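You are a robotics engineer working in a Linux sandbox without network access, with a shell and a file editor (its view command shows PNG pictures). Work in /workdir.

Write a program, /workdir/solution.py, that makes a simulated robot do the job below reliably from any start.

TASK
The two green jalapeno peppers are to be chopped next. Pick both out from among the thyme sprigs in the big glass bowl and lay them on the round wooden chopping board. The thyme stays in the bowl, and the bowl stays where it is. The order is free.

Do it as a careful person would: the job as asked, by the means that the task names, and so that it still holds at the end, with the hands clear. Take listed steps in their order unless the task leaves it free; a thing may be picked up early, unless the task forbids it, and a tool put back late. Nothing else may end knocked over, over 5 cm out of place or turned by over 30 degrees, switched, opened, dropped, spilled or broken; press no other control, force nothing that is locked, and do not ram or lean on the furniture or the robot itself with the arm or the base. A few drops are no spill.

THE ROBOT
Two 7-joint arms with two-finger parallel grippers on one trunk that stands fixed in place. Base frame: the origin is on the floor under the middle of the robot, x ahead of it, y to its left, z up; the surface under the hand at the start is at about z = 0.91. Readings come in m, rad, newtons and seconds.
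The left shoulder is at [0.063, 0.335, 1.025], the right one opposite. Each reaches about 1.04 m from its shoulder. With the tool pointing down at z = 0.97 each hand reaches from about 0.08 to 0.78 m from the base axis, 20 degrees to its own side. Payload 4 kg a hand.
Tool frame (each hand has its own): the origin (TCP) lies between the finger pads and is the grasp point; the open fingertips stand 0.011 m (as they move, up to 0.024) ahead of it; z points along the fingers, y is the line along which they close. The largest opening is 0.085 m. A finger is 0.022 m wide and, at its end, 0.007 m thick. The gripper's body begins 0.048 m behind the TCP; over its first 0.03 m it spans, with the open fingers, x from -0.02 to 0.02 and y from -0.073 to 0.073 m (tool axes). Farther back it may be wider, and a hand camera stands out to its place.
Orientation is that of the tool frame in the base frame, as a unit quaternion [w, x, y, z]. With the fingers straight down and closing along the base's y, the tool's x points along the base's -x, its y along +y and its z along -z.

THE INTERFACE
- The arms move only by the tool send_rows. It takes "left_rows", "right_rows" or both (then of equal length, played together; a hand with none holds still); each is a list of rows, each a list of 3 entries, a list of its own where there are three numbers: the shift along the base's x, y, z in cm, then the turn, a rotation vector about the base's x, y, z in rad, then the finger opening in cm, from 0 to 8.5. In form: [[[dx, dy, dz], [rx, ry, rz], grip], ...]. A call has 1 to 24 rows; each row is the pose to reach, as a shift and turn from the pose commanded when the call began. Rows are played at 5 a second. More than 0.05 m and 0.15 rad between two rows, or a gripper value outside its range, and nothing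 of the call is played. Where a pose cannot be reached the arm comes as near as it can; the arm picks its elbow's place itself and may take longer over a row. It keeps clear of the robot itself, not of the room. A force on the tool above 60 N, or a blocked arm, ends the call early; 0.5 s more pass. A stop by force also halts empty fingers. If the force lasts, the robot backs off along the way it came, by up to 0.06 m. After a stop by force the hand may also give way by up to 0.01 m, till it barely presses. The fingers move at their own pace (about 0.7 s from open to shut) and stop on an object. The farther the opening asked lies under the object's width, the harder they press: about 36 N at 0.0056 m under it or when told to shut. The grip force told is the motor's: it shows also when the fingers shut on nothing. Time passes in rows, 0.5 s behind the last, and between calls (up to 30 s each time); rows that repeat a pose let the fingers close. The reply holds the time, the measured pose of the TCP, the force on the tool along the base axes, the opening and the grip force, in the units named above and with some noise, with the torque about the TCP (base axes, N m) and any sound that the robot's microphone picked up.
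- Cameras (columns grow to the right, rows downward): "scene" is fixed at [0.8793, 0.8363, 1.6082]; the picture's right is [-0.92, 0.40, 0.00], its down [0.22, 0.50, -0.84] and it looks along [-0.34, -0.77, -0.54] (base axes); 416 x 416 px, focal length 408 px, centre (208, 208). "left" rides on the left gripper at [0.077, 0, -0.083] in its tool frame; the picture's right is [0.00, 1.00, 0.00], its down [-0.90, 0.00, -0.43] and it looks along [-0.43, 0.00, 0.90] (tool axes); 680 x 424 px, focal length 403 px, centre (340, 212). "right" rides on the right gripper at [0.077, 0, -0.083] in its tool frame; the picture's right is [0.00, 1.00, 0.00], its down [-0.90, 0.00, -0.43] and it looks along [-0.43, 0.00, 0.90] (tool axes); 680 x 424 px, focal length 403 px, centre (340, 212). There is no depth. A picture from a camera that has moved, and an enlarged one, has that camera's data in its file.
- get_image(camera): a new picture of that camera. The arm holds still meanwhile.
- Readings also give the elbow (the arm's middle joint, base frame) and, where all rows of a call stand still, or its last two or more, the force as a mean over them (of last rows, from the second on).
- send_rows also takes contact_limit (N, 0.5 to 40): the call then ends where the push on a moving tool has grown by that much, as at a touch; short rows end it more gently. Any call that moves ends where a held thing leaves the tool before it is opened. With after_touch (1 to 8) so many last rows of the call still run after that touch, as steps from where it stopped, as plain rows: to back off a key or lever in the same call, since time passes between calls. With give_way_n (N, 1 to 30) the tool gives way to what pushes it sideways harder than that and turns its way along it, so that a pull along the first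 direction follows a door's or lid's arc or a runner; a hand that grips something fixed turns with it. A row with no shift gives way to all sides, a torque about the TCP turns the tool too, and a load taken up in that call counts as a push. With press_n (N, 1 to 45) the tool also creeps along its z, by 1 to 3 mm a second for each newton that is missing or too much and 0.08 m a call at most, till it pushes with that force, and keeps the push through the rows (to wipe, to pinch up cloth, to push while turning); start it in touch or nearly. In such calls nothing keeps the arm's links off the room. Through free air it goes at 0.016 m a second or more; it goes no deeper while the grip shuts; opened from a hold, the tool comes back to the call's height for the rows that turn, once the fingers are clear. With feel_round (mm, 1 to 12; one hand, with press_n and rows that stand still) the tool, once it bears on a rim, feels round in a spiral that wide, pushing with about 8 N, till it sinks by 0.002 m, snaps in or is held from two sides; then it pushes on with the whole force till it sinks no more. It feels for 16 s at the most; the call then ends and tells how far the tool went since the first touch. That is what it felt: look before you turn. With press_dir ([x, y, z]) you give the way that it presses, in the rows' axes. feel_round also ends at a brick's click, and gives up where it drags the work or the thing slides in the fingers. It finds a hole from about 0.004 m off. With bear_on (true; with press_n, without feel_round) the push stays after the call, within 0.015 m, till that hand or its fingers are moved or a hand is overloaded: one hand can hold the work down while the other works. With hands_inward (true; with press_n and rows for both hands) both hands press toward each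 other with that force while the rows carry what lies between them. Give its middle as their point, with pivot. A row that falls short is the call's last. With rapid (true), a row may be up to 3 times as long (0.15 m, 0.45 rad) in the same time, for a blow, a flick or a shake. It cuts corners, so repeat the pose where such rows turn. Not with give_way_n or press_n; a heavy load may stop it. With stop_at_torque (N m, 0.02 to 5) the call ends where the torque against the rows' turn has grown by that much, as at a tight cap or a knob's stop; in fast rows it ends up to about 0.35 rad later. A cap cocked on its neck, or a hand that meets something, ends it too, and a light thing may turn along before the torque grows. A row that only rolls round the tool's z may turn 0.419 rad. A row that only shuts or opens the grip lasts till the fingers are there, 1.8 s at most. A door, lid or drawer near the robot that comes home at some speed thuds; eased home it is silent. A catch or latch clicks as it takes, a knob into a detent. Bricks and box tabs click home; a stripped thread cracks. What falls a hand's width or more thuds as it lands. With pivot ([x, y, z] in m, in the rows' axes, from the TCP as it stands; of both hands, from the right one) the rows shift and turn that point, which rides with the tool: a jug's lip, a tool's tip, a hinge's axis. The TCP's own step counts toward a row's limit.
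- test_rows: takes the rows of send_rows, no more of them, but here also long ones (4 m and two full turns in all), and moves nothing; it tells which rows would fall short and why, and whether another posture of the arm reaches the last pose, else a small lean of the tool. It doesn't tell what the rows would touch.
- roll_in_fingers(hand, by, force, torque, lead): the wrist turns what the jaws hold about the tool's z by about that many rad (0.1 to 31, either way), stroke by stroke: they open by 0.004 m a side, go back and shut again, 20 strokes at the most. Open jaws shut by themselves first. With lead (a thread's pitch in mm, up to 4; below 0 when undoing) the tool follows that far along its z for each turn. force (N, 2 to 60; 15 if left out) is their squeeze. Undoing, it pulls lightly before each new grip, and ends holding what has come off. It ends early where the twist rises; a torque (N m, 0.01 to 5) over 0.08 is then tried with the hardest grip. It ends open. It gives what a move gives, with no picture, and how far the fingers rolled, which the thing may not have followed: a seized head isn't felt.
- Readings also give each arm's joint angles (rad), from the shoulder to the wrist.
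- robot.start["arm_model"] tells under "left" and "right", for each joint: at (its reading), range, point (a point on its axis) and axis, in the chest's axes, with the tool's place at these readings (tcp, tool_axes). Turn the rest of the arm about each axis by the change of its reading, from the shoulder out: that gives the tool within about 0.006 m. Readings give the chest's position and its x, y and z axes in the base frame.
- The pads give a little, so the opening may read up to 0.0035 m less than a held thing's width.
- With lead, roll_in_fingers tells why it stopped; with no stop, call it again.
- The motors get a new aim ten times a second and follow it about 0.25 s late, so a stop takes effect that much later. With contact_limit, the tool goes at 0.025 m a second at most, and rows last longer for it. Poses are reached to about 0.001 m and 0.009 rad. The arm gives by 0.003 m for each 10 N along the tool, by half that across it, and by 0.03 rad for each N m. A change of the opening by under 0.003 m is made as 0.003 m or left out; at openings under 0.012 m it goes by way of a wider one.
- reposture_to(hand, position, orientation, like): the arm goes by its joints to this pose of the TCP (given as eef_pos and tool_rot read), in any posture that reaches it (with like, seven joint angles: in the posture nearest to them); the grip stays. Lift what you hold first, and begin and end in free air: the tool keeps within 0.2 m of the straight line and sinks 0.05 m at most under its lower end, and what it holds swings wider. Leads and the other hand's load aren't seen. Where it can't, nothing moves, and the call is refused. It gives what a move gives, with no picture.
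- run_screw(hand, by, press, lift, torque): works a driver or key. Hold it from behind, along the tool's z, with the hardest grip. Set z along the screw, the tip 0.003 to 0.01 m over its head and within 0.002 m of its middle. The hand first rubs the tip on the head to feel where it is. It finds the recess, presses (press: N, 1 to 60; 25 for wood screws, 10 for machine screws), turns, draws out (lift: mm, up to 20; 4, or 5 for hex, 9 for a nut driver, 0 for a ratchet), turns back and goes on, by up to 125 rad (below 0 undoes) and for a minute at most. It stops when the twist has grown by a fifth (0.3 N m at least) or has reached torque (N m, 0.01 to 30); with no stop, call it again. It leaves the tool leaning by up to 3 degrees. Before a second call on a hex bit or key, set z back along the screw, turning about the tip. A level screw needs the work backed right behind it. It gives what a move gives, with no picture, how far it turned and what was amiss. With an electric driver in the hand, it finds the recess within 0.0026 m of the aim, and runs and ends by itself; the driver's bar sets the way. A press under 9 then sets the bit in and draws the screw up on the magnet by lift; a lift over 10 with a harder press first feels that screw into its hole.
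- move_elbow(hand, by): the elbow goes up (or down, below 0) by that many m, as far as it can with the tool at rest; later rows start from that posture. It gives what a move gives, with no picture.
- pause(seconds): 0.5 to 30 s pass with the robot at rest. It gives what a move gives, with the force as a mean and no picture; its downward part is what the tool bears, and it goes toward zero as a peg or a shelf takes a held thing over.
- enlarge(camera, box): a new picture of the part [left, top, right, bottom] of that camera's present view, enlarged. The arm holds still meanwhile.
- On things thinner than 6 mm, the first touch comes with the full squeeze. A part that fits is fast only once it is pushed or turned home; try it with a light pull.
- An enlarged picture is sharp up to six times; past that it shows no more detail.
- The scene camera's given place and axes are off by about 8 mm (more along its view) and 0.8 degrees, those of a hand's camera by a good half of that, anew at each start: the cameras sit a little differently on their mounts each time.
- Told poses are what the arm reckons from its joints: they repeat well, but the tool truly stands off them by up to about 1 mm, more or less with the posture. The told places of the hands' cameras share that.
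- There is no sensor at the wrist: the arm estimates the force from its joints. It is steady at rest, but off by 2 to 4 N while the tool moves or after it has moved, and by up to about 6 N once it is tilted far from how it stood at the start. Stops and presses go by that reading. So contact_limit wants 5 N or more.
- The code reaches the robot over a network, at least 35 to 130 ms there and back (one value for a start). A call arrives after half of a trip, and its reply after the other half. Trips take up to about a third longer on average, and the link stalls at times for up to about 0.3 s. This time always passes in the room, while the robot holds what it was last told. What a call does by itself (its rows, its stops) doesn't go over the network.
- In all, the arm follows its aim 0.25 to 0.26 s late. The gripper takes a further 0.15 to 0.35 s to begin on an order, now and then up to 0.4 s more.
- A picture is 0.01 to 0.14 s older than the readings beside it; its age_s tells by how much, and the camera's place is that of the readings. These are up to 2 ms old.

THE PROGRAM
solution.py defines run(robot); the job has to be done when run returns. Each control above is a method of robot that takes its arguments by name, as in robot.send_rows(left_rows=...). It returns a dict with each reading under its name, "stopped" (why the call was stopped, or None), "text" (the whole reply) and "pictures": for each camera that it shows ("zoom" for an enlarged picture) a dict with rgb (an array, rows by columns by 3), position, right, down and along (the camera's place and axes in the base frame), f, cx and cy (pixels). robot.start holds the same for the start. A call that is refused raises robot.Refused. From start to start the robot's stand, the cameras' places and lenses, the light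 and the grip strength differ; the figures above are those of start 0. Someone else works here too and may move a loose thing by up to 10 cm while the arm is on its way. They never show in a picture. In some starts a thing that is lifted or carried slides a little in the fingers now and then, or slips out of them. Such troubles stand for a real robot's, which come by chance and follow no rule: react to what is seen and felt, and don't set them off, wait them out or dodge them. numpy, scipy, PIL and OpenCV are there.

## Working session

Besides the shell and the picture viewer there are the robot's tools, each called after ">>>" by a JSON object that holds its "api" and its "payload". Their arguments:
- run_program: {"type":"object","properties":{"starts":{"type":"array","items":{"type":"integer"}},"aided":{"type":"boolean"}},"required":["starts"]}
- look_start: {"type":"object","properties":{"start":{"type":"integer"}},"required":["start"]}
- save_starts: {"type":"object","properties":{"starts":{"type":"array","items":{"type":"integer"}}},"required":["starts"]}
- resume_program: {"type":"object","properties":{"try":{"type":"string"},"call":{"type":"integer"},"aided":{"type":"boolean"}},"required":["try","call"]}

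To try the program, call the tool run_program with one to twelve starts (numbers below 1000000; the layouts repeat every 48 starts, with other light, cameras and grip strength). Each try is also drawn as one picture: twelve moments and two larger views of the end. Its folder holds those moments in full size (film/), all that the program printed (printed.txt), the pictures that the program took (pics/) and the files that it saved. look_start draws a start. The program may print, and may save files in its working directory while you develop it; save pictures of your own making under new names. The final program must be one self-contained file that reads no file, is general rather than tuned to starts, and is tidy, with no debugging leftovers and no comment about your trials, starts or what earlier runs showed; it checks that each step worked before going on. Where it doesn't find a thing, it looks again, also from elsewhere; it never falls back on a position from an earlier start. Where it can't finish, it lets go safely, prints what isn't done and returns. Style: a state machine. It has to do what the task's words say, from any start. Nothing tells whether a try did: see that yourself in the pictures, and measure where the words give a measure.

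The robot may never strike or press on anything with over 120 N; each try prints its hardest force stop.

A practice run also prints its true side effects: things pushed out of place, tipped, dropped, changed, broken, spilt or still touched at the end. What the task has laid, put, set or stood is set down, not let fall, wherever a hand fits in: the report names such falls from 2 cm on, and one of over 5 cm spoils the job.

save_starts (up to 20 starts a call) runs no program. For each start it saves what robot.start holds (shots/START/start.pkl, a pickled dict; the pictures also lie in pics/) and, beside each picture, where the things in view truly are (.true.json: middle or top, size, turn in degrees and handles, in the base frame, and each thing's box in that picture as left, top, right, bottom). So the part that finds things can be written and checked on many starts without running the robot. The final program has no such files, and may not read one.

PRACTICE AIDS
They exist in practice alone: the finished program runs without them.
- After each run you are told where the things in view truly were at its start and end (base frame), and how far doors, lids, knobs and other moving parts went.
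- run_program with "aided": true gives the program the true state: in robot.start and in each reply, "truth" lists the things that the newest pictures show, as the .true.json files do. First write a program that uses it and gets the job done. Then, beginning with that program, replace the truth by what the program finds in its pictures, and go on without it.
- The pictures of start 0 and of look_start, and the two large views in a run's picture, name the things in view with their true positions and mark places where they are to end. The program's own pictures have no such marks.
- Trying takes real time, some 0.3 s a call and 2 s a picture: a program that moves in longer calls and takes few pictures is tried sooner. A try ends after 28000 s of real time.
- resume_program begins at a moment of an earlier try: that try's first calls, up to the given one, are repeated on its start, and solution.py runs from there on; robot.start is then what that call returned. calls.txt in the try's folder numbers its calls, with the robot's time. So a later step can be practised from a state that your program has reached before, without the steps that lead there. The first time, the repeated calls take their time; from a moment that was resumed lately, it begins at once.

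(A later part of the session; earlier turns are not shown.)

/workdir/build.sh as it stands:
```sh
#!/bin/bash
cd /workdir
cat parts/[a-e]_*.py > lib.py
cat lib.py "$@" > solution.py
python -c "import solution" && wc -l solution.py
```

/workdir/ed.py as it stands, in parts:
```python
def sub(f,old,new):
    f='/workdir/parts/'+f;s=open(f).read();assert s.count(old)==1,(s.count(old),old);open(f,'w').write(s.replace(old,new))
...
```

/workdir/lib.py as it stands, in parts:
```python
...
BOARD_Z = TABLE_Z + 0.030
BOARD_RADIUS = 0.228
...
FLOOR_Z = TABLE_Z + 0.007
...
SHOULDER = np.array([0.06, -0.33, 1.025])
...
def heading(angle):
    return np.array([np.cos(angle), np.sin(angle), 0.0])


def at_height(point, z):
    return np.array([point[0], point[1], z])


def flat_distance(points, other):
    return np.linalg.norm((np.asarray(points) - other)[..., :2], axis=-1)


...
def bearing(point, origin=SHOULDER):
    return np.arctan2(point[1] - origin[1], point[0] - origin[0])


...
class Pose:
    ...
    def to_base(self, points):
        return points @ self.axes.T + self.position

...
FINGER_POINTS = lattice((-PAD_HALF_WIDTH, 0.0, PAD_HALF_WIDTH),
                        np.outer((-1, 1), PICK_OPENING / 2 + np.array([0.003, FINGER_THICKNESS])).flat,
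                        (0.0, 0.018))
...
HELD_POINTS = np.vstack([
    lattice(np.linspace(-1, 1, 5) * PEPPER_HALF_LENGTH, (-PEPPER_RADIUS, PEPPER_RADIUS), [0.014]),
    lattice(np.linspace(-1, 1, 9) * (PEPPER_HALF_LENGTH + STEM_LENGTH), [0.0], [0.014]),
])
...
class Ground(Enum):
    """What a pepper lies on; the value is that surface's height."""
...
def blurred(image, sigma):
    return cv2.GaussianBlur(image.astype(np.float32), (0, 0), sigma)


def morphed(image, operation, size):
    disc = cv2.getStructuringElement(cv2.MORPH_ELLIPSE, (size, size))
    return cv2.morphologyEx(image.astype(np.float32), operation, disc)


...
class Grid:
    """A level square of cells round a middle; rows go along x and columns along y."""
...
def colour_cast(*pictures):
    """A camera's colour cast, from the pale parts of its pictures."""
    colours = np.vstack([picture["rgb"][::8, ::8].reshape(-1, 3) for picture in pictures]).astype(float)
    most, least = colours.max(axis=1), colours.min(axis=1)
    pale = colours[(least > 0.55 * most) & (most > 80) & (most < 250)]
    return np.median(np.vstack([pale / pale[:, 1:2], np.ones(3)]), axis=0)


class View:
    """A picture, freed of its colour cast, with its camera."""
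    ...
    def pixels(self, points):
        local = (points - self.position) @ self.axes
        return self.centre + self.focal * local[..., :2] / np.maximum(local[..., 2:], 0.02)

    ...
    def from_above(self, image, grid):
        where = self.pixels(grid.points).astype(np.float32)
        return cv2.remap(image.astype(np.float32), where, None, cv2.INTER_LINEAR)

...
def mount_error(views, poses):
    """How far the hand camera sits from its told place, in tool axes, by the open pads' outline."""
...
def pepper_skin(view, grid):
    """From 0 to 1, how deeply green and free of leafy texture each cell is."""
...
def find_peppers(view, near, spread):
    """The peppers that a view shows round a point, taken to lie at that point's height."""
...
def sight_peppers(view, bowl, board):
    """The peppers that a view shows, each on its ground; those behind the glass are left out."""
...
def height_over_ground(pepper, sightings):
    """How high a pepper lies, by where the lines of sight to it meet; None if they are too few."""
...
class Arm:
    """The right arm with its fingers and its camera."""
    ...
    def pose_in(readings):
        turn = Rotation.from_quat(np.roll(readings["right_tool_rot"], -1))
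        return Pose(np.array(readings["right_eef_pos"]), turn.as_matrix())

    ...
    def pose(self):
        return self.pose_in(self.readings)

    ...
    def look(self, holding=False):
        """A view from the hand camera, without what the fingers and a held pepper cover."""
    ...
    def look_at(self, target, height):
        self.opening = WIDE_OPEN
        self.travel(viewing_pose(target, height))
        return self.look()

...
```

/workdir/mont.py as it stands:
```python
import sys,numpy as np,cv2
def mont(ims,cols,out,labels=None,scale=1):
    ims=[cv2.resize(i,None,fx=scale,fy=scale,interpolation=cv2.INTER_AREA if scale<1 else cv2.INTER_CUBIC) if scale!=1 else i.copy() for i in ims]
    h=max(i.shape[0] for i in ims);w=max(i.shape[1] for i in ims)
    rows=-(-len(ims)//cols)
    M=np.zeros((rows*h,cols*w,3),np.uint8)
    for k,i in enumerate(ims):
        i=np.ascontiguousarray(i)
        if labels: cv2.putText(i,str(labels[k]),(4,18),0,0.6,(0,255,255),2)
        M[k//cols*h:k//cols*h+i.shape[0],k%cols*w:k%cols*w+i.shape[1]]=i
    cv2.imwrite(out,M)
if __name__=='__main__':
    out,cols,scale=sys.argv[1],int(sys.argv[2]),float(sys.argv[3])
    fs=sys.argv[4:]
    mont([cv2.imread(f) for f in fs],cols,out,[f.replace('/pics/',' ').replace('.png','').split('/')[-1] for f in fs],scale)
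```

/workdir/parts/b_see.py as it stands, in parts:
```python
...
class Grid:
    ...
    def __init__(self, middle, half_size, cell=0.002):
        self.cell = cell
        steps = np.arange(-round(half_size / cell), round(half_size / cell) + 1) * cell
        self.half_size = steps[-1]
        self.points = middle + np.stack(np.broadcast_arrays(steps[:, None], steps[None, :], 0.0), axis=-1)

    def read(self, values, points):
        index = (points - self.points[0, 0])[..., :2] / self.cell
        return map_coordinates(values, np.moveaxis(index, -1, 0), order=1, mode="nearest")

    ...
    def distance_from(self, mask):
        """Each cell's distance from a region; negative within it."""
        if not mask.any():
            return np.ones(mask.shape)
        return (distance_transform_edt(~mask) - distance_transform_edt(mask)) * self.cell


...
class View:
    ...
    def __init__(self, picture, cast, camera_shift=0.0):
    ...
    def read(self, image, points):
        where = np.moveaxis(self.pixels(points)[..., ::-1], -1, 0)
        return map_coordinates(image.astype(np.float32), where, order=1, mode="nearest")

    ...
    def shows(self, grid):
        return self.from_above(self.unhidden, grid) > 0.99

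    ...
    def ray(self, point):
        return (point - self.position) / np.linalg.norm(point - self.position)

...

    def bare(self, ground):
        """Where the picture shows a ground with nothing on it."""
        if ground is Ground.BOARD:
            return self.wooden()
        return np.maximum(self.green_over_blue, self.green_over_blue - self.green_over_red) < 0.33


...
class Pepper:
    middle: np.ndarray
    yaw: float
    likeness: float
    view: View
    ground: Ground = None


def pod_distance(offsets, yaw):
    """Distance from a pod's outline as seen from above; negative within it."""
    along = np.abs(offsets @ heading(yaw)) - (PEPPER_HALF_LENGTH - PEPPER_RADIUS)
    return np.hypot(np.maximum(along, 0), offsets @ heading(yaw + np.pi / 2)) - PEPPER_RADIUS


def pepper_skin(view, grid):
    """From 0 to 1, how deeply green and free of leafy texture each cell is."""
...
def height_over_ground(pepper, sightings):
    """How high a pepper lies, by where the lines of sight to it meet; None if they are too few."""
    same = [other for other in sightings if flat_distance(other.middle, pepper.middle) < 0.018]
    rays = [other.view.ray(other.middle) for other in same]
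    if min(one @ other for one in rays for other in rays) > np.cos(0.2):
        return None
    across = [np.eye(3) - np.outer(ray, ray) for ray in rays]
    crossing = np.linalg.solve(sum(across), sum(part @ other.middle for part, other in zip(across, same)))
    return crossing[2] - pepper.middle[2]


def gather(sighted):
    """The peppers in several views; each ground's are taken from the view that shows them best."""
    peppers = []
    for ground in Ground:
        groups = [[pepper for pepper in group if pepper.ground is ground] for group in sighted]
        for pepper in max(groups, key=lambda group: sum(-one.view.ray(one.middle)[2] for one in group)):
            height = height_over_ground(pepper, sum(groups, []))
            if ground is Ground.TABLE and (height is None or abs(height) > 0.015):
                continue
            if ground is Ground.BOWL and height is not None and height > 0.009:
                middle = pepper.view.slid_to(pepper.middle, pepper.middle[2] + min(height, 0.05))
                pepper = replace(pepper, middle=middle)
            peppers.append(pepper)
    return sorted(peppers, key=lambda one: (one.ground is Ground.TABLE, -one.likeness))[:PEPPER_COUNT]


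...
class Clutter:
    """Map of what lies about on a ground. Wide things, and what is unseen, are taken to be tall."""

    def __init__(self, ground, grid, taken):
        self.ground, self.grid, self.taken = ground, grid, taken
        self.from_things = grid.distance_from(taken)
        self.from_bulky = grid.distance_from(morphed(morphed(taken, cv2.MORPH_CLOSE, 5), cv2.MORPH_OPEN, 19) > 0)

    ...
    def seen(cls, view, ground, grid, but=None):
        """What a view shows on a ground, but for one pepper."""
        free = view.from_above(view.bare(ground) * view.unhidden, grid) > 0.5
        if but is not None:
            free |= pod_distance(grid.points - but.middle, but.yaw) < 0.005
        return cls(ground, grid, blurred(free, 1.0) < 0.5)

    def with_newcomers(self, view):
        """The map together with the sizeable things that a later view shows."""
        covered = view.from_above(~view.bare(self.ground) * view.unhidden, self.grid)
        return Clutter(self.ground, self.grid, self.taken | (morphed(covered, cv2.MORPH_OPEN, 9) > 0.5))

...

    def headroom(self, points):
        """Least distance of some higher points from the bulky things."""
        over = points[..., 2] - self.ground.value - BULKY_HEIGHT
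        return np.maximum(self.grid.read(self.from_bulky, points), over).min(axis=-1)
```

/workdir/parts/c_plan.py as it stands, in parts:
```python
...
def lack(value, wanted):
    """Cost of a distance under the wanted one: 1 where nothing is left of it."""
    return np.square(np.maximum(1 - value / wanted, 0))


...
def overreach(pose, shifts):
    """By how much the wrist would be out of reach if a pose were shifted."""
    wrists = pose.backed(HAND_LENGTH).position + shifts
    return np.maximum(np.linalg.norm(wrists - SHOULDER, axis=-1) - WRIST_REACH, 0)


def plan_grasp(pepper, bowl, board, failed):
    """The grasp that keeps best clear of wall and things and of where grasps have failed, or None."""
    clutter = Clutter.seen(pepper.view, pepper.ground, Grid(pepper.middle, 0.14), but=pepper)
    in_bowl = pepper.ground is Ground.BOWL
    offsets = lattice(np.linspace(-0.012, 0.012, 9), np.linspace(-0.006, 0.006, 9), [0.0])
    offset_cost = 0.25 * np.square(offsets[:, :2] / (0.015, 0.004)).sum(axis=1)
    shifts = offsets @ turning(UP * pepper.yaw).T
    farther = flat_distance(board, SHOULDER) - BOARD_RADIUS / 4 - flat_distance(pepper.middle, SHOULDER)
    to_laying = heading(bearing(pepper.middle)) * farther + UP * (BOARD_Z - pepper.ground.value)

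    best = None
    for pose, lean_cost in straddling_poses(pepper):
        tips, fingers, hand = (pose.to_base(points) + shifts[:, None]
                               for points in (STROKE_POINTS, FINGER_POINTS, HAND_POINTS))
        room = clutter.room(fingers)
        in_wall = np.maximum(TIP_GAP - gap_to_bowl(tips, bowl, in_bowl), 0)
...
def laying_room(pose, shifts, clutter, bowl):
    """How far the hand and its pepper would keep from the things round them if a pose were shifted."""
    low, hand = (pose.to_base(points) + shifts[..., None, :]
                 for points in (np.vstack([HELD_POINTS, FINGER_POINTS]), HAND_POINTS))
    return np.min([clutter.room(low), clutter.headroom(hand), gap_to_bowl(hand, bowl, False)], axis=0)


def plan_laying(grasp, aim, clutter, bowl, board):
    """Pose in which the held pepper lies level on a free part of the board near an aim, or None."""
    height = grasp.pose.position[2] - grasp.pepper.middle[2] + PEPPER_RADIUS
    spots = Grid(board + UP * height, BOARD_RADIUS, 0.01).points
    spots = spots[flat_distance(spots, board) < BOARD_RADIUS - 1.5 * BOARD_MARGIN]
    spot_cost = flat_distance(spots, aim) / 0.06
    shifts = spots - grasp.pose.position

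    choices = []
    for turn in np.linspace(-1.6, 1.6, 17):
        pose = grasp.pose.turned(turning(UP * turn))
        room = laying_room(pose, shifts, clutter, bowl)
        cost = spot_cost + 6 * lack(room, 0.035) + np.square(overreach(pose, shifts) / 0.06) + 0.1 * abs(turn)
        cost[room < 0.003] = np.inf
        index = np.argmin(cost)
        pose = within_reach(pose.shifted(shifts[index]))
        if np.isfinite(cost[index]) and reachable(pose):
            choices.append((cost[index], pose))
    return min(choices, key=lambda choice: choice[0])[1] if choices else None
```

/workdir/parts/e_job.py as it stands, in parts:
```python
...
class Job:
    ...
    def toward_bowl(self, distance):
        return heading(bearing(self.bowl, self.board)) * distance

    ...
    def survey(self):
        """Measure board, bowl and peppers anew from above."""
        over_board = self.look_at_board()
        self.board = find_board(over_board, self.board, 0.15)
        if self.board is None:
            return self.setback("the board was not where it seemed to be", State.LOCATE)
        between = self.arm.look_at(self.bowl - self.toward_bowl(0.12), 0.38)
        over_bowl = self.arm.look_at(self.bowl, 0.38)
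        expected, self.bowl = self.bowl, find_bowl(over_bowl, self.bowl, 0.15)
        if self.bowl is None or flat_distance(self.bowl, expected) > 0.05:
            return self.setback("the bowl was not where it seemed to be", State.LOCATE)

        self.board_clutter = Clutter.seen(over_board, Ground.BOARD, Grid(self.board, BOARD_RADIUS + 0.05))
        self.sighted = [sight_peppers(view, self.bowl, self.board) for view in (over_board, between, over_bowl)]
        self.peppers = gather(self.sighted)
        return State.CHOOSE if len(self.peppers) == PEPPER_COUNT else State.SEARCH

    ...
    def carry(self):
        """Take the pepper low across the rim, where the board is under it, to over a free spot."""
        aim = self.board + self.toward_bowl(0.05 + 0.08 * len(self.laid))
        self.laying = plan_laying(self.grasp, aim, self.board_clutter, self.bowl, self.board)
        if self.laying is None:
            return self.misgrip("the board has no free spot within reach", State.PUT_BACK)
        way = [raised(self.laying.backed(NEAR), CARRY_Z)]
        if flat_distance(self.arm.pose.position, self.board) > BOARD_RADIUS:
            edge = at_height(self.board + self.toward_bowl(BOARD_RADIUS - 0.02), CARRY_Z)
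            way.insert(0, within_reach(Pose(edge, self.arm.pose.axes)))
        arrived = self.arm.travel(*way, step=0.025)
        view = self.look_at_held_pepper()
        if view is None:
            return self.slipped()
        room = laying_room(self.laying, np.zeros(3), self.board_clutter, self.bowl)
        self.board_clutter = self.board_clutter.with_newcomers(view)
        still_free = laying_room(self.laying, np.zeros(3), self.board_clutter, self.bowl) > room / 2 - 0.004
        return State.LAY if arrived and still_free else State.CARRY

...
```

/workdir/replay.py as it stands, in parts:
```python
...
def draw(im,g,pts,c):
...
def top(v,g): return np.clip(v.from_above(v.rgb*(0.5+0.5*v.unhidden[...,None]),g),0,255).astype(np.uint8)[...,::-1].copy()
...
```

```bash
cd /workdir && cat > surveys.py <<'E'
"""Cache of surveys: (run, arm calibration, [(picture, readings, truth)]*3)."""
import pickle,glob,os,numpy as np
from lib import *
def load(pattern):
    for d in sorted(glob.glob(pattern)):
        c=d+'/pics.pkl'
        if not os.path.exists(c):
            L=pickle.load(open(d+'/log.pkl','rb'));st=L[0][1];P=[]
            for i,(tag,r) in enumerate(L):
                if 'right_eef_pos' in r: st=r
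                elif 'right' in r.get('pictures',{}): P.append(dict(i=i,tag=tag,pic=r['pictures']['right'],st={k:v for k,v in st.items() if k not in('pictures','truth','text')},truth=r.get('truth',[])))
            pics=[L[0][1]['pictures']['right'],P[0]['pic']];cast=colour_cast(*pics)
            err=mount_error([View(p,cast) for p in pics],[Arm.pose_in(L[0][1]),Arm.pose_in(P[0]['st'])])
            pickle.dump((cast,err,P),open(c,'wb'))
        cast,err,P=pickle.load(open(c,'rb'))
        for p in P: p['cast'],p['err']=cast,err
        yield d[5:],P
def view(p,holding=False):
    class R: start=p['st']
    a=Arm(R);a.cast,a.mount_error=p['cast'],p['err'];a.picture=lambda:p['pic'];return a.look(holding)
def thing(P,n): return np.array([u for p in P for u in p['truth'] if n in u['name']][0]['centre'])
E
cat > t9.py <<'E'
from surveys import *
for d,P in load('runs/01[1346]_*'):
    S=[p for p in P if p['tag']=='survey'];bowl=at_height(thing(P,'mixing'),FLOOR_Z);board=thing(P,'board');out=[]
    for k in range(0,min(len(S),6),3):
        s=[sight_peppers(view(p),bowl,board) for p in S[k:k+3]]
        for q in s[2]:
            if q.ground is Ground.BOWL:
                h=height_over_ground(q,sum(s,[]));out.append(None if h is None else round(h*1000))
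                if h is not None and abs(h)>0.006:
                    for j,g in enumerate(s):
                        for o in g:
                            if flat_distance(o.middle,q.middle)<0.018: print('    ',d,k,j,np.round((o.middle-bowl)*1000,1),round(np.degrees(o.yaw)),round(float(o.likeness),2),o.view.pixels(o.middle).round())
    print(d,out)
E
python t9.py
```

```text
011_start12 [-4, 0, 2]
011_start13 [0, 0, -1]
011_start14 [2, None, 2]
     011_start15 0 0 [ 16.7 -29.   13. ] -76 0.74 [653. 304.]
     011_start15 0 1 [ 19.1 -35.5  13. ] -76 0.77 [518. 211.]
     011_start15 0 2 [ 19.5 -36.   13. ] -78 0.8 [381. 188.]
011_start15 [-1, -11, -2]
011_start16 [1, None, 1]
011_start21 [1, -3, 0]
011_start29 [-1, 0, -5]
011_start7 [6, None, 0]
013_start17 [None, None, -4]
013_start19 [0, 0, 3]
013_start20 [None, 1, 0]
013_start22 [-5, None, 3]
013_start23 [None, -3, -4]
     013_start24 0 1 [ 15.6 -37.1  13. ] -76 0.8 [520. 232.]
     013_start24 0 2 [ 19.7 -38.9  13. ] -78 0.83 [391. 195.]
013_start24 [-8, None, -2]
013_start25 [-2, -2, 2]
     013_start26 0 1 [ 18.2 -36.7  13. ] -75 0.8 [503. 234.]
     013_start26 0 2 [ 17.8 -39.   13. ] -78 0.82 [379. 226.]
013_start26 [None, -7, 1]
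013_start27 [2, 2, -1]
013_start28 [-1, 0, -2]
     013_start30 0 1 [-16.4 -35.2  13. ] -15 0.78 [508. 243.]
     013_start30 0 2 [-31.3 -33.5  13. ] -15 0.82 [371. 237.]
013_start30 [21, 0, 4, None]
013_start31 [1, -5, -5]
014_start12 [-3, 0, 3]
     014_start24 3 1 [ 19.  -38.3  13. ] -78 0.86 [515. 228.]
     014_start24 3 2 [ 19.5 -40.2  13. ] -78 0.88 [384. 200.]
014_start24 [None, -4, -6]
014_start28 [0, 0, -2]
     014_start30 0 1 [-15.6 -35.5  13. ] -16 0.76 [508. 244.]
     014_start30 0 2 [-31.3 -33.5  13. ] -15 0.82 [371. 238.]
     014_start30 3 1 [-13.2 -34.9  13. ] -18 0.71 [505. 249.]
     014_start30 3 2 [-30.7 -33.8  13. ] -14 0.8 [370. 248.]
014_start30 [2, 24, 3, 26]
016_start19 [3, 4]
016_start22 [-4, None]
016_start27 [0, -1]
     016_start30 0 1 [-20.  -33.9  13. ] -16 0.76 [503. 246.]
     016_start30 0 2 [-30.9 -33.4  13. ] -15 0.82 [374. 237.]
016_start30 [13, -1]
```

```bash
cd /workdir && cat > t10.py <<'E'
from surveys import *
from mont import mont
from replay import top,draw
import sys
ims=[];sk=[]
for pat in sys.argv[1:]:
  for d,P in load(pat):
    S=[p for p in P if p['tag'] in('survey','approach')];bowl=at_height(thing(P,'mixing'),FLOOR_Z)
    for p in S[1:4]:
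        v=view(p);g=Grid(bowl+[0,-.02,.013],.1,.001);im=top(v,g);s=cv2.cvtColor((pepper_skin(v,g)*255).astype(np.uint8),8)
        for q in find_peppers(v,bowl+[0,0,.013],.15): draw(s,g,[q.middle+heading(q.yaw)*t for t in(-.036,0,.036)],(0,0,255))
        ims.append(im);sk.append(s)
mont(ims+sk,len(ims),'v/a.png',None,1.3)
E
python t10.py runs/014_start30 runs/013_start24
```

```text
(no output)
```

View /workdir/v/a.png

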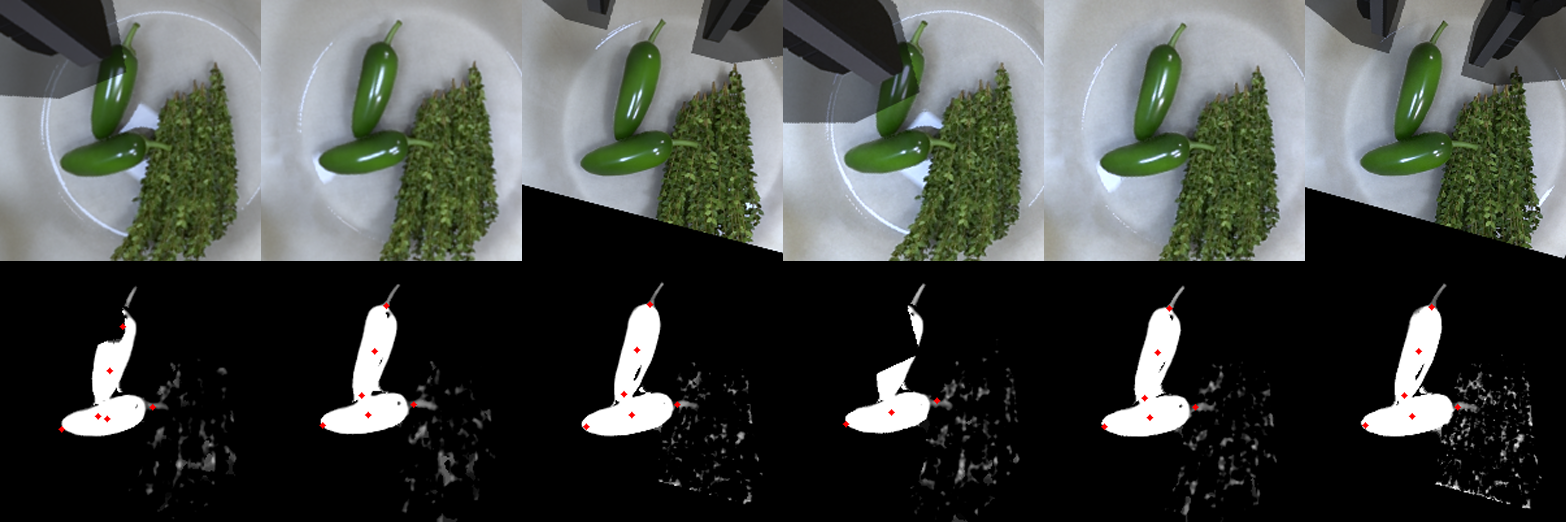

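```bash
cd /workdir && cat ed.py && cat > t11.py <<'E'
from surveys import *
from mont import mont
from replay import top
ims=[];lab=[]
def score(v):
    greener=morphed(v.green_over_red,cv2.MORPH_TOPHAT,11)
    darker=morphed(np.log(blurred(v.rgb[...,0],1.0)+8),cv2.MORPH_BLACKHAT,11)
    return np.minimum(greener,darker)
leaves=np.array([(42,-98),(30,-110),(9,-102),(8,-84),(20,-34),(-13,-143),(-16,-181),(-3,-123),(-3,-100)])/1000
for d,P in load('runs/01[13]_*'):
    p=[p for p in P if p['tag']=='survey'][0];b=at_height(thing(P,'board'),BOARD_Z);v=view(p)
    g=Grid(b+[0.04,-.09,0],.14,.001);s=v.from_above(score(v),g);im=top(v,g)
    clean=(g.points[...,0]-b[0]>0.06)&(g.points[...,1]-b[1]<-0.0)&(flat_distance(g.points,b)<0.21)
    print(d,'clean max %.3f'%s[clean].max(),[round(float(s[flat_distance(g.points,b+np.r_[l,0])<0.008].max()),2) for l in leaves])
    im[s>0.05]=(255,0,255);ims.append(im);lab.append(d[9:])
mont(ims,5,'v/a.png',lab)
E
python t11.py
```

```text
def sub(f,old,new):
    f='/workdir/parts/'+f;s=open(f).read();assert s.count(old)==1,(s.count(old),old);open(f,'w').write(s.replace(old,new))
def between(f,a,b,new):
    f='/workdir/parts/'+f;s=open(f).read();i=s.index(a);j=s.index(b,i) if b else len(s);open(f,'w').write(s[:i]+new+s[j:])
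011_start12 clean max 0.048 [0.14, 0.11, 0.15, 0.15, 0.13, 0.23, 0.11, 0.14, 0.17]
011_start13 clean max 0.062 [0.15, 0.1, 0.15, 0.15, 0.15, 0.24, 0.15, 0.14, 0.16]
011_start14 clean max 0.051 [0.22, 0.13, 0.22, 0.22, 0.19, 0.29, 0.22, 0.2, 0.22]
011_start15 clean max 0.045 [0.11, 0.09, 0.13, 0.12, 0.13, 0.19, 0.12, 0.11, 0.13]
011_start16 clean max 0.049 [0.14, 0.1, 0.14, 0.14, 0.14, 0.22, 0.15, 0.15, 0.15]
011_start21 clean max 0.060 [0.19, 0.12, 0.22, 0.17, 0.14, 0.28, 0.2, 0.2, 0.2]
011_start29 clean max 0.051 [0.14, 0.1, 0.14, 0.14, 0.15, 0.23, 0.13, 0.12, 0.14]
011_start7 clean max 0.059 [0.14, 0.12, 0.15, 0.14, 0.14, 0.25, 0.17, 0.17, 0.17]
013_start17 clean max 0.063 [0.2, 0.13, 0.19, 0.21, 0.21, 0.29, 0.21, 0.19, 0.21]
013_start19 clean max 0.055 [0.2, 0.12, 0.19, 0.2, 0.14, 0.26, 0.19, 0.2, 0.2]
013_start20 clean max 0.054 [0.21, 0.14, 0.2, 0.2, 0.2, 0.27, 0.2, 0.2, 0.2]
013_start22 clean max 0.050 [0.17, 0.11, 0.17, 0.16, 0.14, 0.24, 0.17, 0.17, 0.18]
013_start23 clean max 0.048 [0.08, 0.08, 0.14, 0.1, 0.09, 0.23, 0.14, 0.1, 0.14]
013_start24 clean max 0.056 [0.18, 0.13, 0.19, 0.19, 0.2, 0.27, 0.19, 0.2, 0.19]
013_start25 clean max 0.044 [0.16, 0.12, 0.17, 0.18, 0.19, 0.26, 0.17, 0.17, 0.18]
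013_start26 clean max 0.047 [0.14, 0.09, 0.15, 0.15, 0.14, 0.23, 0.15, 0.14, 0.17]
013_start27 clean max 0.054 [0.18, 0.12, 0.18, 0.19, 0.18, 0.27, 0.19, 0.18, 0.2]
013_start28 clean max 0.049 [0.21, 0.14, 0.22, 0.21, 0.22, 0.28, 0.21, 0.21, 0.21]
013_start30 clean max 0.056 [0.15, 0.1, 0.15, 0.16, 0.15, 0.24, 0.14, 0.14, 0.17]
013_start31 clean max 0.060 [0.15, 0.1, 0.16, 0.17, 0.18, 0.26, 0.19, 0.16, 0.19]
```

View /workdir/v/a.png

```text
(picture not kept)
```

```bash
cd /workdir && sed -i 's/return np.minimum(greener,darker)/return morphed(np.minimum(greener,darker),cv2.MORPH_OPEN,3)/' t11.py && python t11.py | cut -c1-100 | awk 'NR%2==1'; sed -i 's/return morphed(np.minimum(greener,darker),cv2.MORPH_OPEN,3)/return blurred(np.minimum(greener,darker),1.3)/' t11.py && python t11.py | cut -c1-100| awk 'NR%2==1'
sed -i 's/^    greener=.*/    greener=v.green_over_red-median_filter(v.green_over_red,15)/; s/^    darker=.*/    l=np.log(blurred(v.rgb[...,0],1.0)+8);darker=median_filter(l,15)-l/; s/^from mont import mont/from mont import mont\nfrom scipy.ndimage import median_filter/; s/return blurred(np.minimum(greener,darker),1.3)/return np.minimum(greener,darker)/' t11.py && python t11.py | cut -c1-100| awk 'NR%2==1'
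sed -i 's/median_filter(v.green_over_red,15)/blurred(v.green_over_red,5)/; s/median_filter(l,15)/blurred(l,5)/' t11.py && python t11.py | cut -c1-100
```

```text
011_start12 clean max 0.036 [0.12, 0.09, 0.12, 0.11, 0.1, 0.2, 0.09, 0.11, 0.14]
011_start14 clean max 0.044 [0.15, 0.1, 0.17, 0.18, 0.15, 0.24, 0.18, 0.14, 0.19]
011_start16 clean max 0.040 [0.11, 0.08, 0.1, 0.11, 0.11, 0.19, 0.11, 0.11, 0.11]
011_start29 clean max 0.037 [0.12, 0.07, 0.11, 0.11, 0.12, 0.18, 0.1, 0.1, 0.12]
013_start17 clean max 0.044 [0.17, 0.12, 0.15, 0.16, 0.17, 0.24, 0.18, 0.16, 0.16]
013_start20 clean max 0.043 [0.15, 0.11, 0.15, 0.15, 0.16, 0.22, 0.15, 0.16, 0.16]
013_start23 clean max 0.033 [0.08, 0.06, 0.11, 0.07, 0.09, 0.18, 0.12, 0.08, 0.11]
013_start25 clean max 0.034 [0.12, 0.09, 0.13, 0.14, 0.13, 0.2, 0.14, 0.12, 0.13]
013_start27 clean max 0.045 [0.14, 0.1, 0.14, 0.16, 0.13, 0.21, 0.13, 0.15, 0.17]
013_start30 clean max 0.044 [0.11, 0.08, 0.13, 0.12, 0.12, 0.18, 0.12, 0.11, 0.13]
011_start12 clean max 0.032 [0.1, 0.07, 0.11, 0.1, 0.09, 0.17, 0.09, 0.1, 0.11]
011_start14 clean max 0.033 [0.15, 0.08, 0.15, 0.14, 0.13, 0.21, 0.15, 0.14, 0.15]
011_start16 clean max 0.031 [0.1, 0.06, 0.09, 0.09, 0.1, 0.16, 0.1, 0.1, 0.1]
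011_start29 clean max 0.033 [0.1, 0.06, 0.09, 0.1, 0.1, 0.16, 0.09, 0.08, 0.1]
013_start17 clean max 0.039 [0.13, 0.09, 0.13, 0.14, 0.13, 0.21, 0.14, 0.13, 0.14]
013_start20 clean max 0.036 [0.14, 0.09, 0.14, 0.13, 0.13, 0.19, 0.13, 0.13, 0.14]
013_start23 clean max 0.030 [0.06, 0.05, 0.09, 0.06, 0.08, 0.16, 0.1, 0.06, 0.09]
013_start25 clean max 0.028 [0.11, 0.08, 0.12, 0.12, 0.12, 0.18, 0.11, 0.11, 0.12]
013_start27 clean max 0.035 [0.12, 0.08, 0.12, 0.12, 0.12, 0.19, 0.13, 0.12, 0.13]
013_start30 clean max 0.034 [0.1, 0.07, 0.11, 0.11, 0.1, 0.16, 0.1, 0.1, 0.12]
011_start12 clean max 0.009 [0.13, 0.09, 0.14, 0.13, 0.12, 0.22, 0.1, 0.14, 0.15]
011_start14 clean max 0.004 [0.22, 0.13, 0.21, 0.2, 0.17, 0.27, 0.22, 0.2, 0.21]
011_start16 clean max 0.006 [0.13, 0.09, 0.13, 0.13, 0.13, 0.2, 0.14, 0.14, 0.13]
011_start29 clean max 0.004 [0.14, 0.09, 0.13, 0.13, 0.14, 0.21, 0.12, 0.12, 0.13]
013_start17 clean max 0.009 [0.2, 0.12, 0.19, 0.2, 0.19, 0.28, 0.21, 0.19, 0.19]
013_start20 clean max 0.007 [0.21, 0.12, 0.2, 0.2, 0.18, 0.26, 0.19, 0.2, 0.18]
013_start23 clean max 0.011 [0.1, 0.08, 0.11, 0.1, 0.07, 0.2, 0.13, 0.11, 0.11]
013_start25 clean max 0.011 [0.16, 0.12, 0.15, 0.17, 0.17, 0.24, 0.16, 0.17, 0.16]
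013_start27 clean max 0.007 [0.18, 0.11, 0.18, 0.18, 0.16, 0.25, 0.19, 0.18, 0.18]
013_start30 clean max 0.008 [0.15, 0.09, 0.15, 0.15, 0.14, 0.22, 0.14, 0.14, 0.15]
011_start12 clean max 0.006 [0.13, 0.08, 0.13, 0.12, 0.11, 0.19, 0.09, 0.12, 0.14]
011_start13 clean max 0.005 [0.15, 0.08, 0.13, 0.13, 0.13, 0.19, 0.14, 0.13, 0.13]
011_start14 clean max 0.006 [0.2, 0.11, 0.19, 0.18, 0.16, 0.24, 0.2, 0.18, 0.18]
011_start15 clean max 0.004 [0.11, 0.07, 0.11, 0.1, 0.1, 0.15, 0.11, 0.1, 0.1]
011_start16 clean max 0.007 [0.12, 0.08, 0.11, 0.12, 0.12, 0.17, 0.13, 0.13, 0.12]
011_start21 clean max 0.006 [0.18, 0.1, 0.18, 0.14, 0.12, 0.23, 0.17, 0.18, 0.17]
011_start29 clean max 0.009 [0.13, 0.08, 0.12, 0.12, 0.13, 0.18, 0.11, 0.11, 0.12]
011_start7 clean max 0.004 [0.14, 0.1, 0.13, 0.12, 0.12, 0.2, 0.16, 0.16, 0.13]
013_start17 clean max 0.010 [0.18, 0.1, 0.16, 0.18, 0.17, 0.24, 0.19, 0.17, 0.17]
013_start19 clean max 0.010 [0.18, 0.1, 0.16, 0.17, 0.13, 0.21, 0.17, 0.17, 0.16]
013_start20 clean max 0.006 [0.19, 0.11, 0.17, 0.17, 0.17, 0.22, 0.18, 0.18, 0.17]
013_start22 clean max 0.010 [0.16, 0.09, 0.15, 0.14, 0.12, 0.2, 0.15, 0.15, 0.15]
013_start23 clean max 0.006 [0.11, 0.07, 0.11, 0.08, 0.07, 0.17, 0.13, 0.11, 0.11]
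013_start24 clean max 0.008 [0.17, 0.1, 0.17, 0.16, 0.17, 0.22, 0.17, 0.18, 0.16]
013_start25 clean max 0.011 [0.15, 0.1, 0.14, 0.15, 0.16, 0.21, 0.15, 0.16, 0.14]
013_start26 clean max 0.003 [0.14, 0.08, 0.13, 0.13, 0.12, 0.19, 0.14, 0.13, 0.14]
013_start27 clean max 0.006 [0.17, 0.1, 0.16, 0.16, 0.15, 0.22, 0.17, 0.17, 0.16]
013_start28 clean max 0.005 [0.19, 0.12, 0.19, 0.18, 0.19, 0.23, 0.19, 0.19, 0.17]
013_start30 clean max 0.001 [0.14, 0.08, 0.13, 0.13, 0.13, 0.19, 0.13, 0.13, 0.14]
013_start31 clean max 0.003 [0.15, 0.09, 0.14, 0.15, 0.15, 0.21, 0.17, 0.15, 0.15]
```

```bash
cd /workdir && python - <<'E'
from ed import *
sub('b_see.py','''    def bare(self, ground):''','''    def specks(self):
        """Where the picture shows a spot both greener and darker than its surroundings, such as a stray leaf."""
        red = np.log(blurred(self.rgb[..., 0], 1.0) + 8)
        return np.minimum(self.green_over_red - blurred(self.green_over_red, 5), blurred(red, 5) - red) > 0.04

    def bare(self, ground):''')
sub('b_see.py','''    view: View
    ground: Ground = None
''','''    view: View
    ground: Ground = None

    def wholly_seen(self):
        grid = Grid(self.middle, 0.05)
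        return self.view.shows(grid)[pod_distance(grid.points - self.middle, self.yaw) < 0.002].all()

    def plainness(self):
        """How well the view shows the pepper: best whole and from straight above."""
        return -self.view.ray(self.middle)[2] * (1.0 if self.wholly_seen() else 0.7)
''')
sub('b_see.py','''    same = [other for other in sightings if flat_distance(other.middle, pepper.middle) < 0.018]
    rays = [other.view.ray(other.middle) for other in same]
    if min(one @ other for one in rays for other in rays) > np.cos(0.2):''','''    same = [other for other in sightings if flat_distance(other.middle, pepper.middle) < 0.018 and other.wholly_seen()]
    rays = [other.view.ray(other.middle) for other in same]
    if all(one @ other > np.cos(0.2) for one in rays for other in rays):''')
sub('b_see.py','''sum(-one.view.ray(one.middle)[2] for one in group)''','''sum(one.plainness() for one in group)''')
sub('b_see.py','''    def __init__(self, ground, grid, taken):
        self.ground, self.grid, self.taken = ground, grid, taken
        self.from_things = grid.distance_from(taken)
''','''    def __init__(self, ground, grid, taken, strewn):
        self.ground, self.grid, self.taken, self.strewn = ground, grid, taken, strewn
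        self.from_things = grid.distance_from(taken)
        self.from_leaves = grid.distance_from(strewn)
''')
sub('b_see.py','''        return cls(ground, grid, blurred(free, 1.0) < 0.5)''','''        return cls(ground, grid, blurred(free, 1.0) < 0.5, view.from_above(view.specks(), grid) > 0.3)''')
sub('b_see.py','''        return Clutter(self.ground, self.grid, self.taken | (morphed(covered, cv2.MORPH_OPEN, 9) > 0.5))''','''        return Clutter(self.ground, self.grid, self.taken | (morphed(covered, cv2.MORPH_OPEN, 9) > 0.5), self.strewn)''')
sub('b_see.py','''    def headroom(self, points):''','''    def leafless_room(self, points):
        """Least distance of some points near the ground from any stray leaf."""
        return self.grid.read(self.from_leaves, points).min(axis=-1)

    def headroom(self, points):''')
sub('c_plan.py','''        cost = spot_cost + 6 * lack(room, 0.035) + np.square(overreach(pose, shifts) / 0.06) + 0.1 * abs(turn)
''','''        leafless = clutter.leafless_room(pose.to_base(HELD_POINTS) + shifts[:, None])
        cost = (spot_cost + 6 * lack(room, 0.03) + 12 * lack(leafless, 0.025)
                + np.square(overreach(pose, shifts) / 0.08) + 0.1 * abs(turn))
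''')
sub('c_plan.py','''lies level on a free part of the board''','''lies level on bare wood''')
sub('e_job.py','''        between = self.arm.look_at(self.bowl - self.toward_bowl(0.12), 0.38)''','''        between = self.arm.look_at(self.bowl - self.toward_bowl(0.11) - 0.06 * heading(bearing(self.bowl)), 0.38)''')
E
./build.sh parts/z_dev.py; cat > t12.py <<'E'
from surveys import *
from mont import mont
from replay import top,draw
import sys
ims=[];lab=[]
for d,P in load(sys.argv[1]):
    S=[p for p in P if p['tag']=='survey'];b=at_height(thing(P,'board'),BOARD_Z);bowl=at_height(thing(P,'mixing'),FLOOR_Z);v=view(S[0])
    cl=Clutter.seen(v,Ground.BOARD,Grid(b,BOARD_RADIUS+.05));g=Grid(b+[0.06,-.08,0],.15,.001);im=top(v,g);o=''
    for k in (0,1):
        peps=[q for q in sight_peppers(view(S[2 if k==0 else -4]),bowl,b) if q.ground is Ground.BOWL]
        G=min([plan_grasp(q,bowl,b,[]) for q in peps],key=lambda x:x.cost)
        L=plan_laying(G,b+heading(bearing(bowl,b))*(0.05+0.08*k),cl,bowl,b)
        lean=lambda p:np.degrees(np.arccos(-p.axes[2,2]))
        R=L.axes@G.pose.axes.T;ax=R@heading(G.pepper.yaw);mid=L.position+R@(G.pepper.middle-G.pose.position)
        o+=' | %s r%.0f lean %.0f>%.0f podpitch %.0f room %.0f leaf %.0f'%(np.round((mid-b)[:2]*1000),flat_distance(mid,b)*1000,lean(G.pose),lean(L),np.degrees(np.arcsin(ax[2])),laying_room(L,np.zeros(3),cl,bowl)*1000,cl.leafless_room(L.to_base(HELD_POINTS))*1000)
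        draw(im,g,L.to_base(FINGER_POINTS),(0,0,255*k));draw(im,g,L.to_base(HELD_POINTS),(255,0,255*k))
        yaw=np.arctan2(ax[1],ax[0]);off=cl.grid.points-mid
        cl=Clutter(cl.ground,cl.grid,cl.taken|(pod_distance(off,yaw)<0.002)|(pod_distance(off+heading(yaw)*.035,yaw)<-0.009),cl.strewn)
    print(d,o);ims.append(im);lab.append(d[9:])
mont(ims,4,'v/a.png',lab)
E
python t12.py 'runs/013_*'
```

```text
1079 solution.py
013_start17  | [ 81. -61.] r102 lean 21>30 podpitch 8 room 42 leaf 28 | [147. -60.] r158 lean 16>37 podpitch -4 room 16 leaf 70
013_start19  | [  81. -119.] r144 lean 13>17 podpitch 4 room 27 leaf 25 | [126. -22.] r128 lean 10>33 podpitch -9 room 27 leaf 27
013_start20  | [  80. -120.] r144 lean 5>13 podpitch 7 room 23 leaf 26 | [ 96. -25.] r100 lean 6>23 podpitch -16 room 16 leaf 31
013_start22  | [ 95. -73.] r120 lean 21>29 podpitch 7 room 34 leaf 28 | [149.  11.] r150 lean 16>45 podpitch -13 room 27 leaf 29
013_start23  | [ 91. -50.] r104 lean 5>18 podpitch 11 room 35 leaf 33 | [  74. -138.] r157 lean 5>7 podpitch -2 room 9 leaf 26
013_start24  | [  80. -112.] r137 lean 13>19 podpitch 5 room 28 leaf 24 | [ 88. -14.] r89 lean 10>28 podpitch -17 room 11 leaf 28
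013_start25  | [  81. -118.] r143 lean 5>13 podpitch 7 room 28 leaf 27 | [ 86. -25.] r90 lean 6>22 podpitch -15 room 17 leaf 24
013_start26  | [  81. -120.] r144 lean 16>26 podpitch 9 room 14 leaf 29 | [129. -33.] r133 lean 14>39 podpitch -5 room 28 leaf 34
013_start27  | [ 81. -61.] r102 lean 21>30 podpitch 8 room 48 leaf 30 | [  57. -148.] r158 lean 14>19 podpitch -6 room 3 leaf 21
013_start28  | [ 91. -60.] r109 lean 5>17 podpitch 10 room 32 leaf 29 | [  64. -139.] r153 lean 5>6 podpitch -1 room 3 leaf 19
013_start30  | [  80. -111.] r137 lean 5>14 podpitch 6 room 32 leaf 26 | [115. -26.] r118 lean 6>26 podpitch -3 room 22 leaf 23
013_start31  | [  81. -120.] r145 lean 16>26 podpitch 8 room 14 leaf 27 | [106. -32.] r111 lean 14>36 podpitch 1 room 20 leaf 24
```

View /workdir/v/a.png

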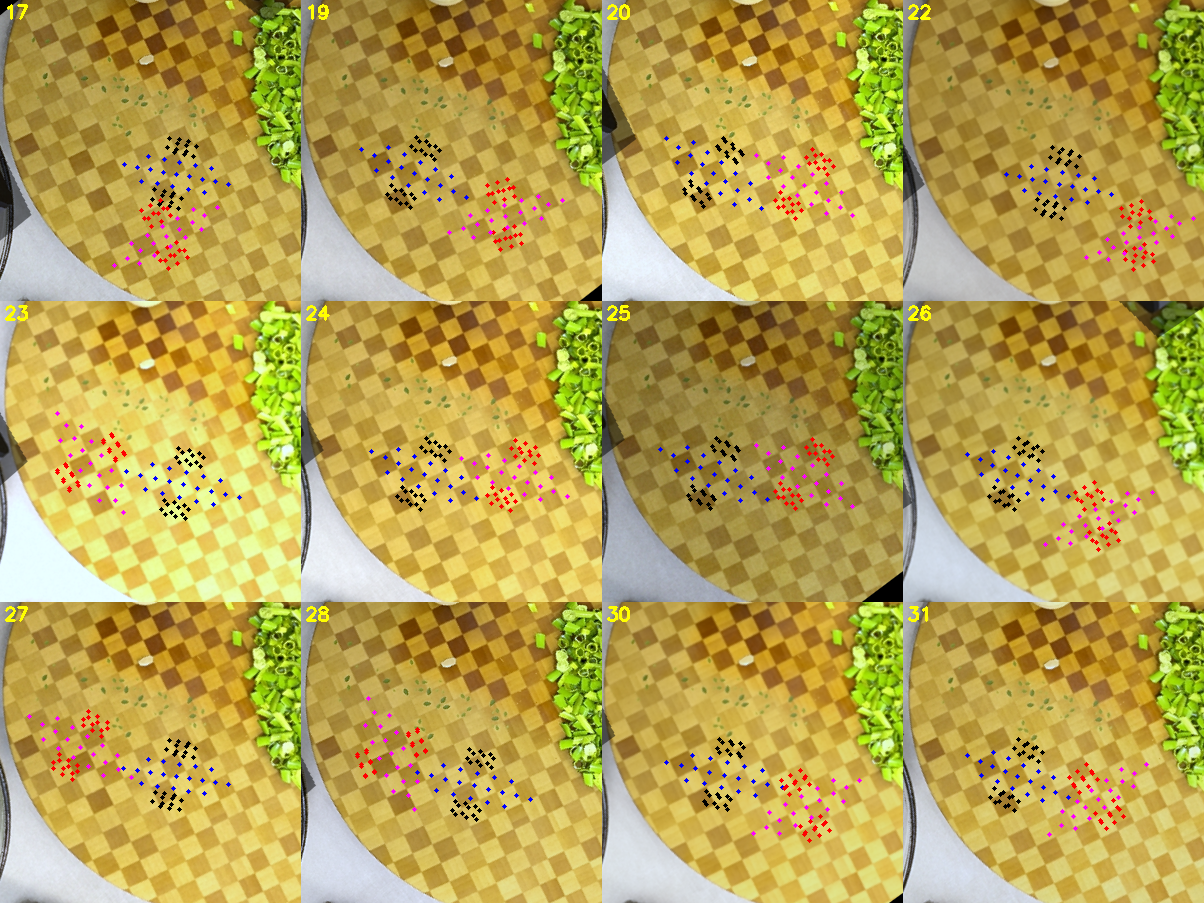

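```bash
cd /workdir && python - <<'E'
from ed import *
sub('e_job.py','self.toward_bowl(0.05 + 0.08 * len(self.laid))','self.toward_bowl(0.15 if self.laid else -0.08)')
sub('c_plan.py','spot_cost = flat_distance(spots, aim) / 0.06','spot_cost = flat_distance(spots, aim) / 0.04')
sub('c_plan.py','farther = flat_distance(board, SHOULDER) - BOARD_RADIUS / 4 - flat_distance(pepper.middle, SHOULDER)','farther = flat_distance(aim, SHOULDER) - flat_distance(pepper.middle, SHOULDER)')
sub('c_plan.py','def plan_grasp(pepper, bowl, board, failed):','def plan_grasp(pepper, aim, bowl, board, failed):')
E
./build.sh parts/z_dev.py; sed -i 's/(0.05+0.08\*k)/(0.15 if k else -0.08)/; s/plan_grasp(q,bowl/plan_grasp(q,b+heading(bearing(bowl,b))*(0.15 if k else -0.08),bowl/' t12.py; python t12.py 'runs/013_*'
```

```text
1079 solution.py
013_start17  | [ 81. -31.] r87 lean 24>33 podpitch 8 room 26 leaf 27 | [  77. -136.] r157 lean 14>21 podpitch -7 room 20 leaf 28
013_start19  | [ 84. -23.] r87 lean 25>27 podpitch 2 room 25 leaf 25 | [  75. -136.] r156 lean 10>15 podpitch -5 room 21 leaf 25
013_start20  | [ 78. -32.] r85 lean 20>23 podpitch 3 room 29 leaf 26 | [  94. -126.] r157 lean 5>14 podpitch -6 room 20 leaf 37
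013_start22  | [ 81. -31.] r87 lean 24>33 podpitch 8 room 29 leaf 24 | [  77. -136.] r157 lean 14>21 podpitch -7 room 20 leaf 27
013_start23  | [ 79. -32.] r85 lean 24>24 podpitch 0 room 28 leaf 25 | [  72. -136.] r154 lean 5>7 podpitch -2 room 14 leaf 24
013_start24  | [ 80. -31.] r86 lean 24>28 podpitch 3 room 29 leaf 28 | [  86. -126.] r152 lean 10>17 podpitch -6 room 20 leaf 33
013_start25  | [ 80. -30.] r85 lean 20>23 podpitch 3 room 26 leaf 26 | [  84. -127.] r152 lean 5>13 podpitch -7 room 22 leaf 32
013_start26  | [ 82. -30.] r87 lean 24>35 podpitch 10 room 26 leaf 29 | [  78. -139.] r160 lean 17>24 podpitch -7 room 19 leaf 31
013_start27  | [ 81. -30.] r86 lean 24>33 podpitch 8 room 28 leaf 30 | [  77. -136.] r157 lean 14>21 podpitch -7 room 21 leaf 26
013_start28  | [ 79. -32.] r85 lean 24>24 podpitch 0 room 29 leaf 26 | [  92. -125.] r156 lean 5>10 podpitch -4 room 19 leaf 36
013_start30  | [ 79. -32.] r85 lean 21>23 podpitch 2 room 25 leaf 28 | [  72. -140.] r157 lean 5>10 podpitch -5 room 20 leaf 26
013_start31  | [ 90. -39.] r98 lean 24>34 podpitch 10 room 27 leaf 28 | [  79. -137.] r158 lean 17>24 podpitch -7 room 20 leaf 29
```

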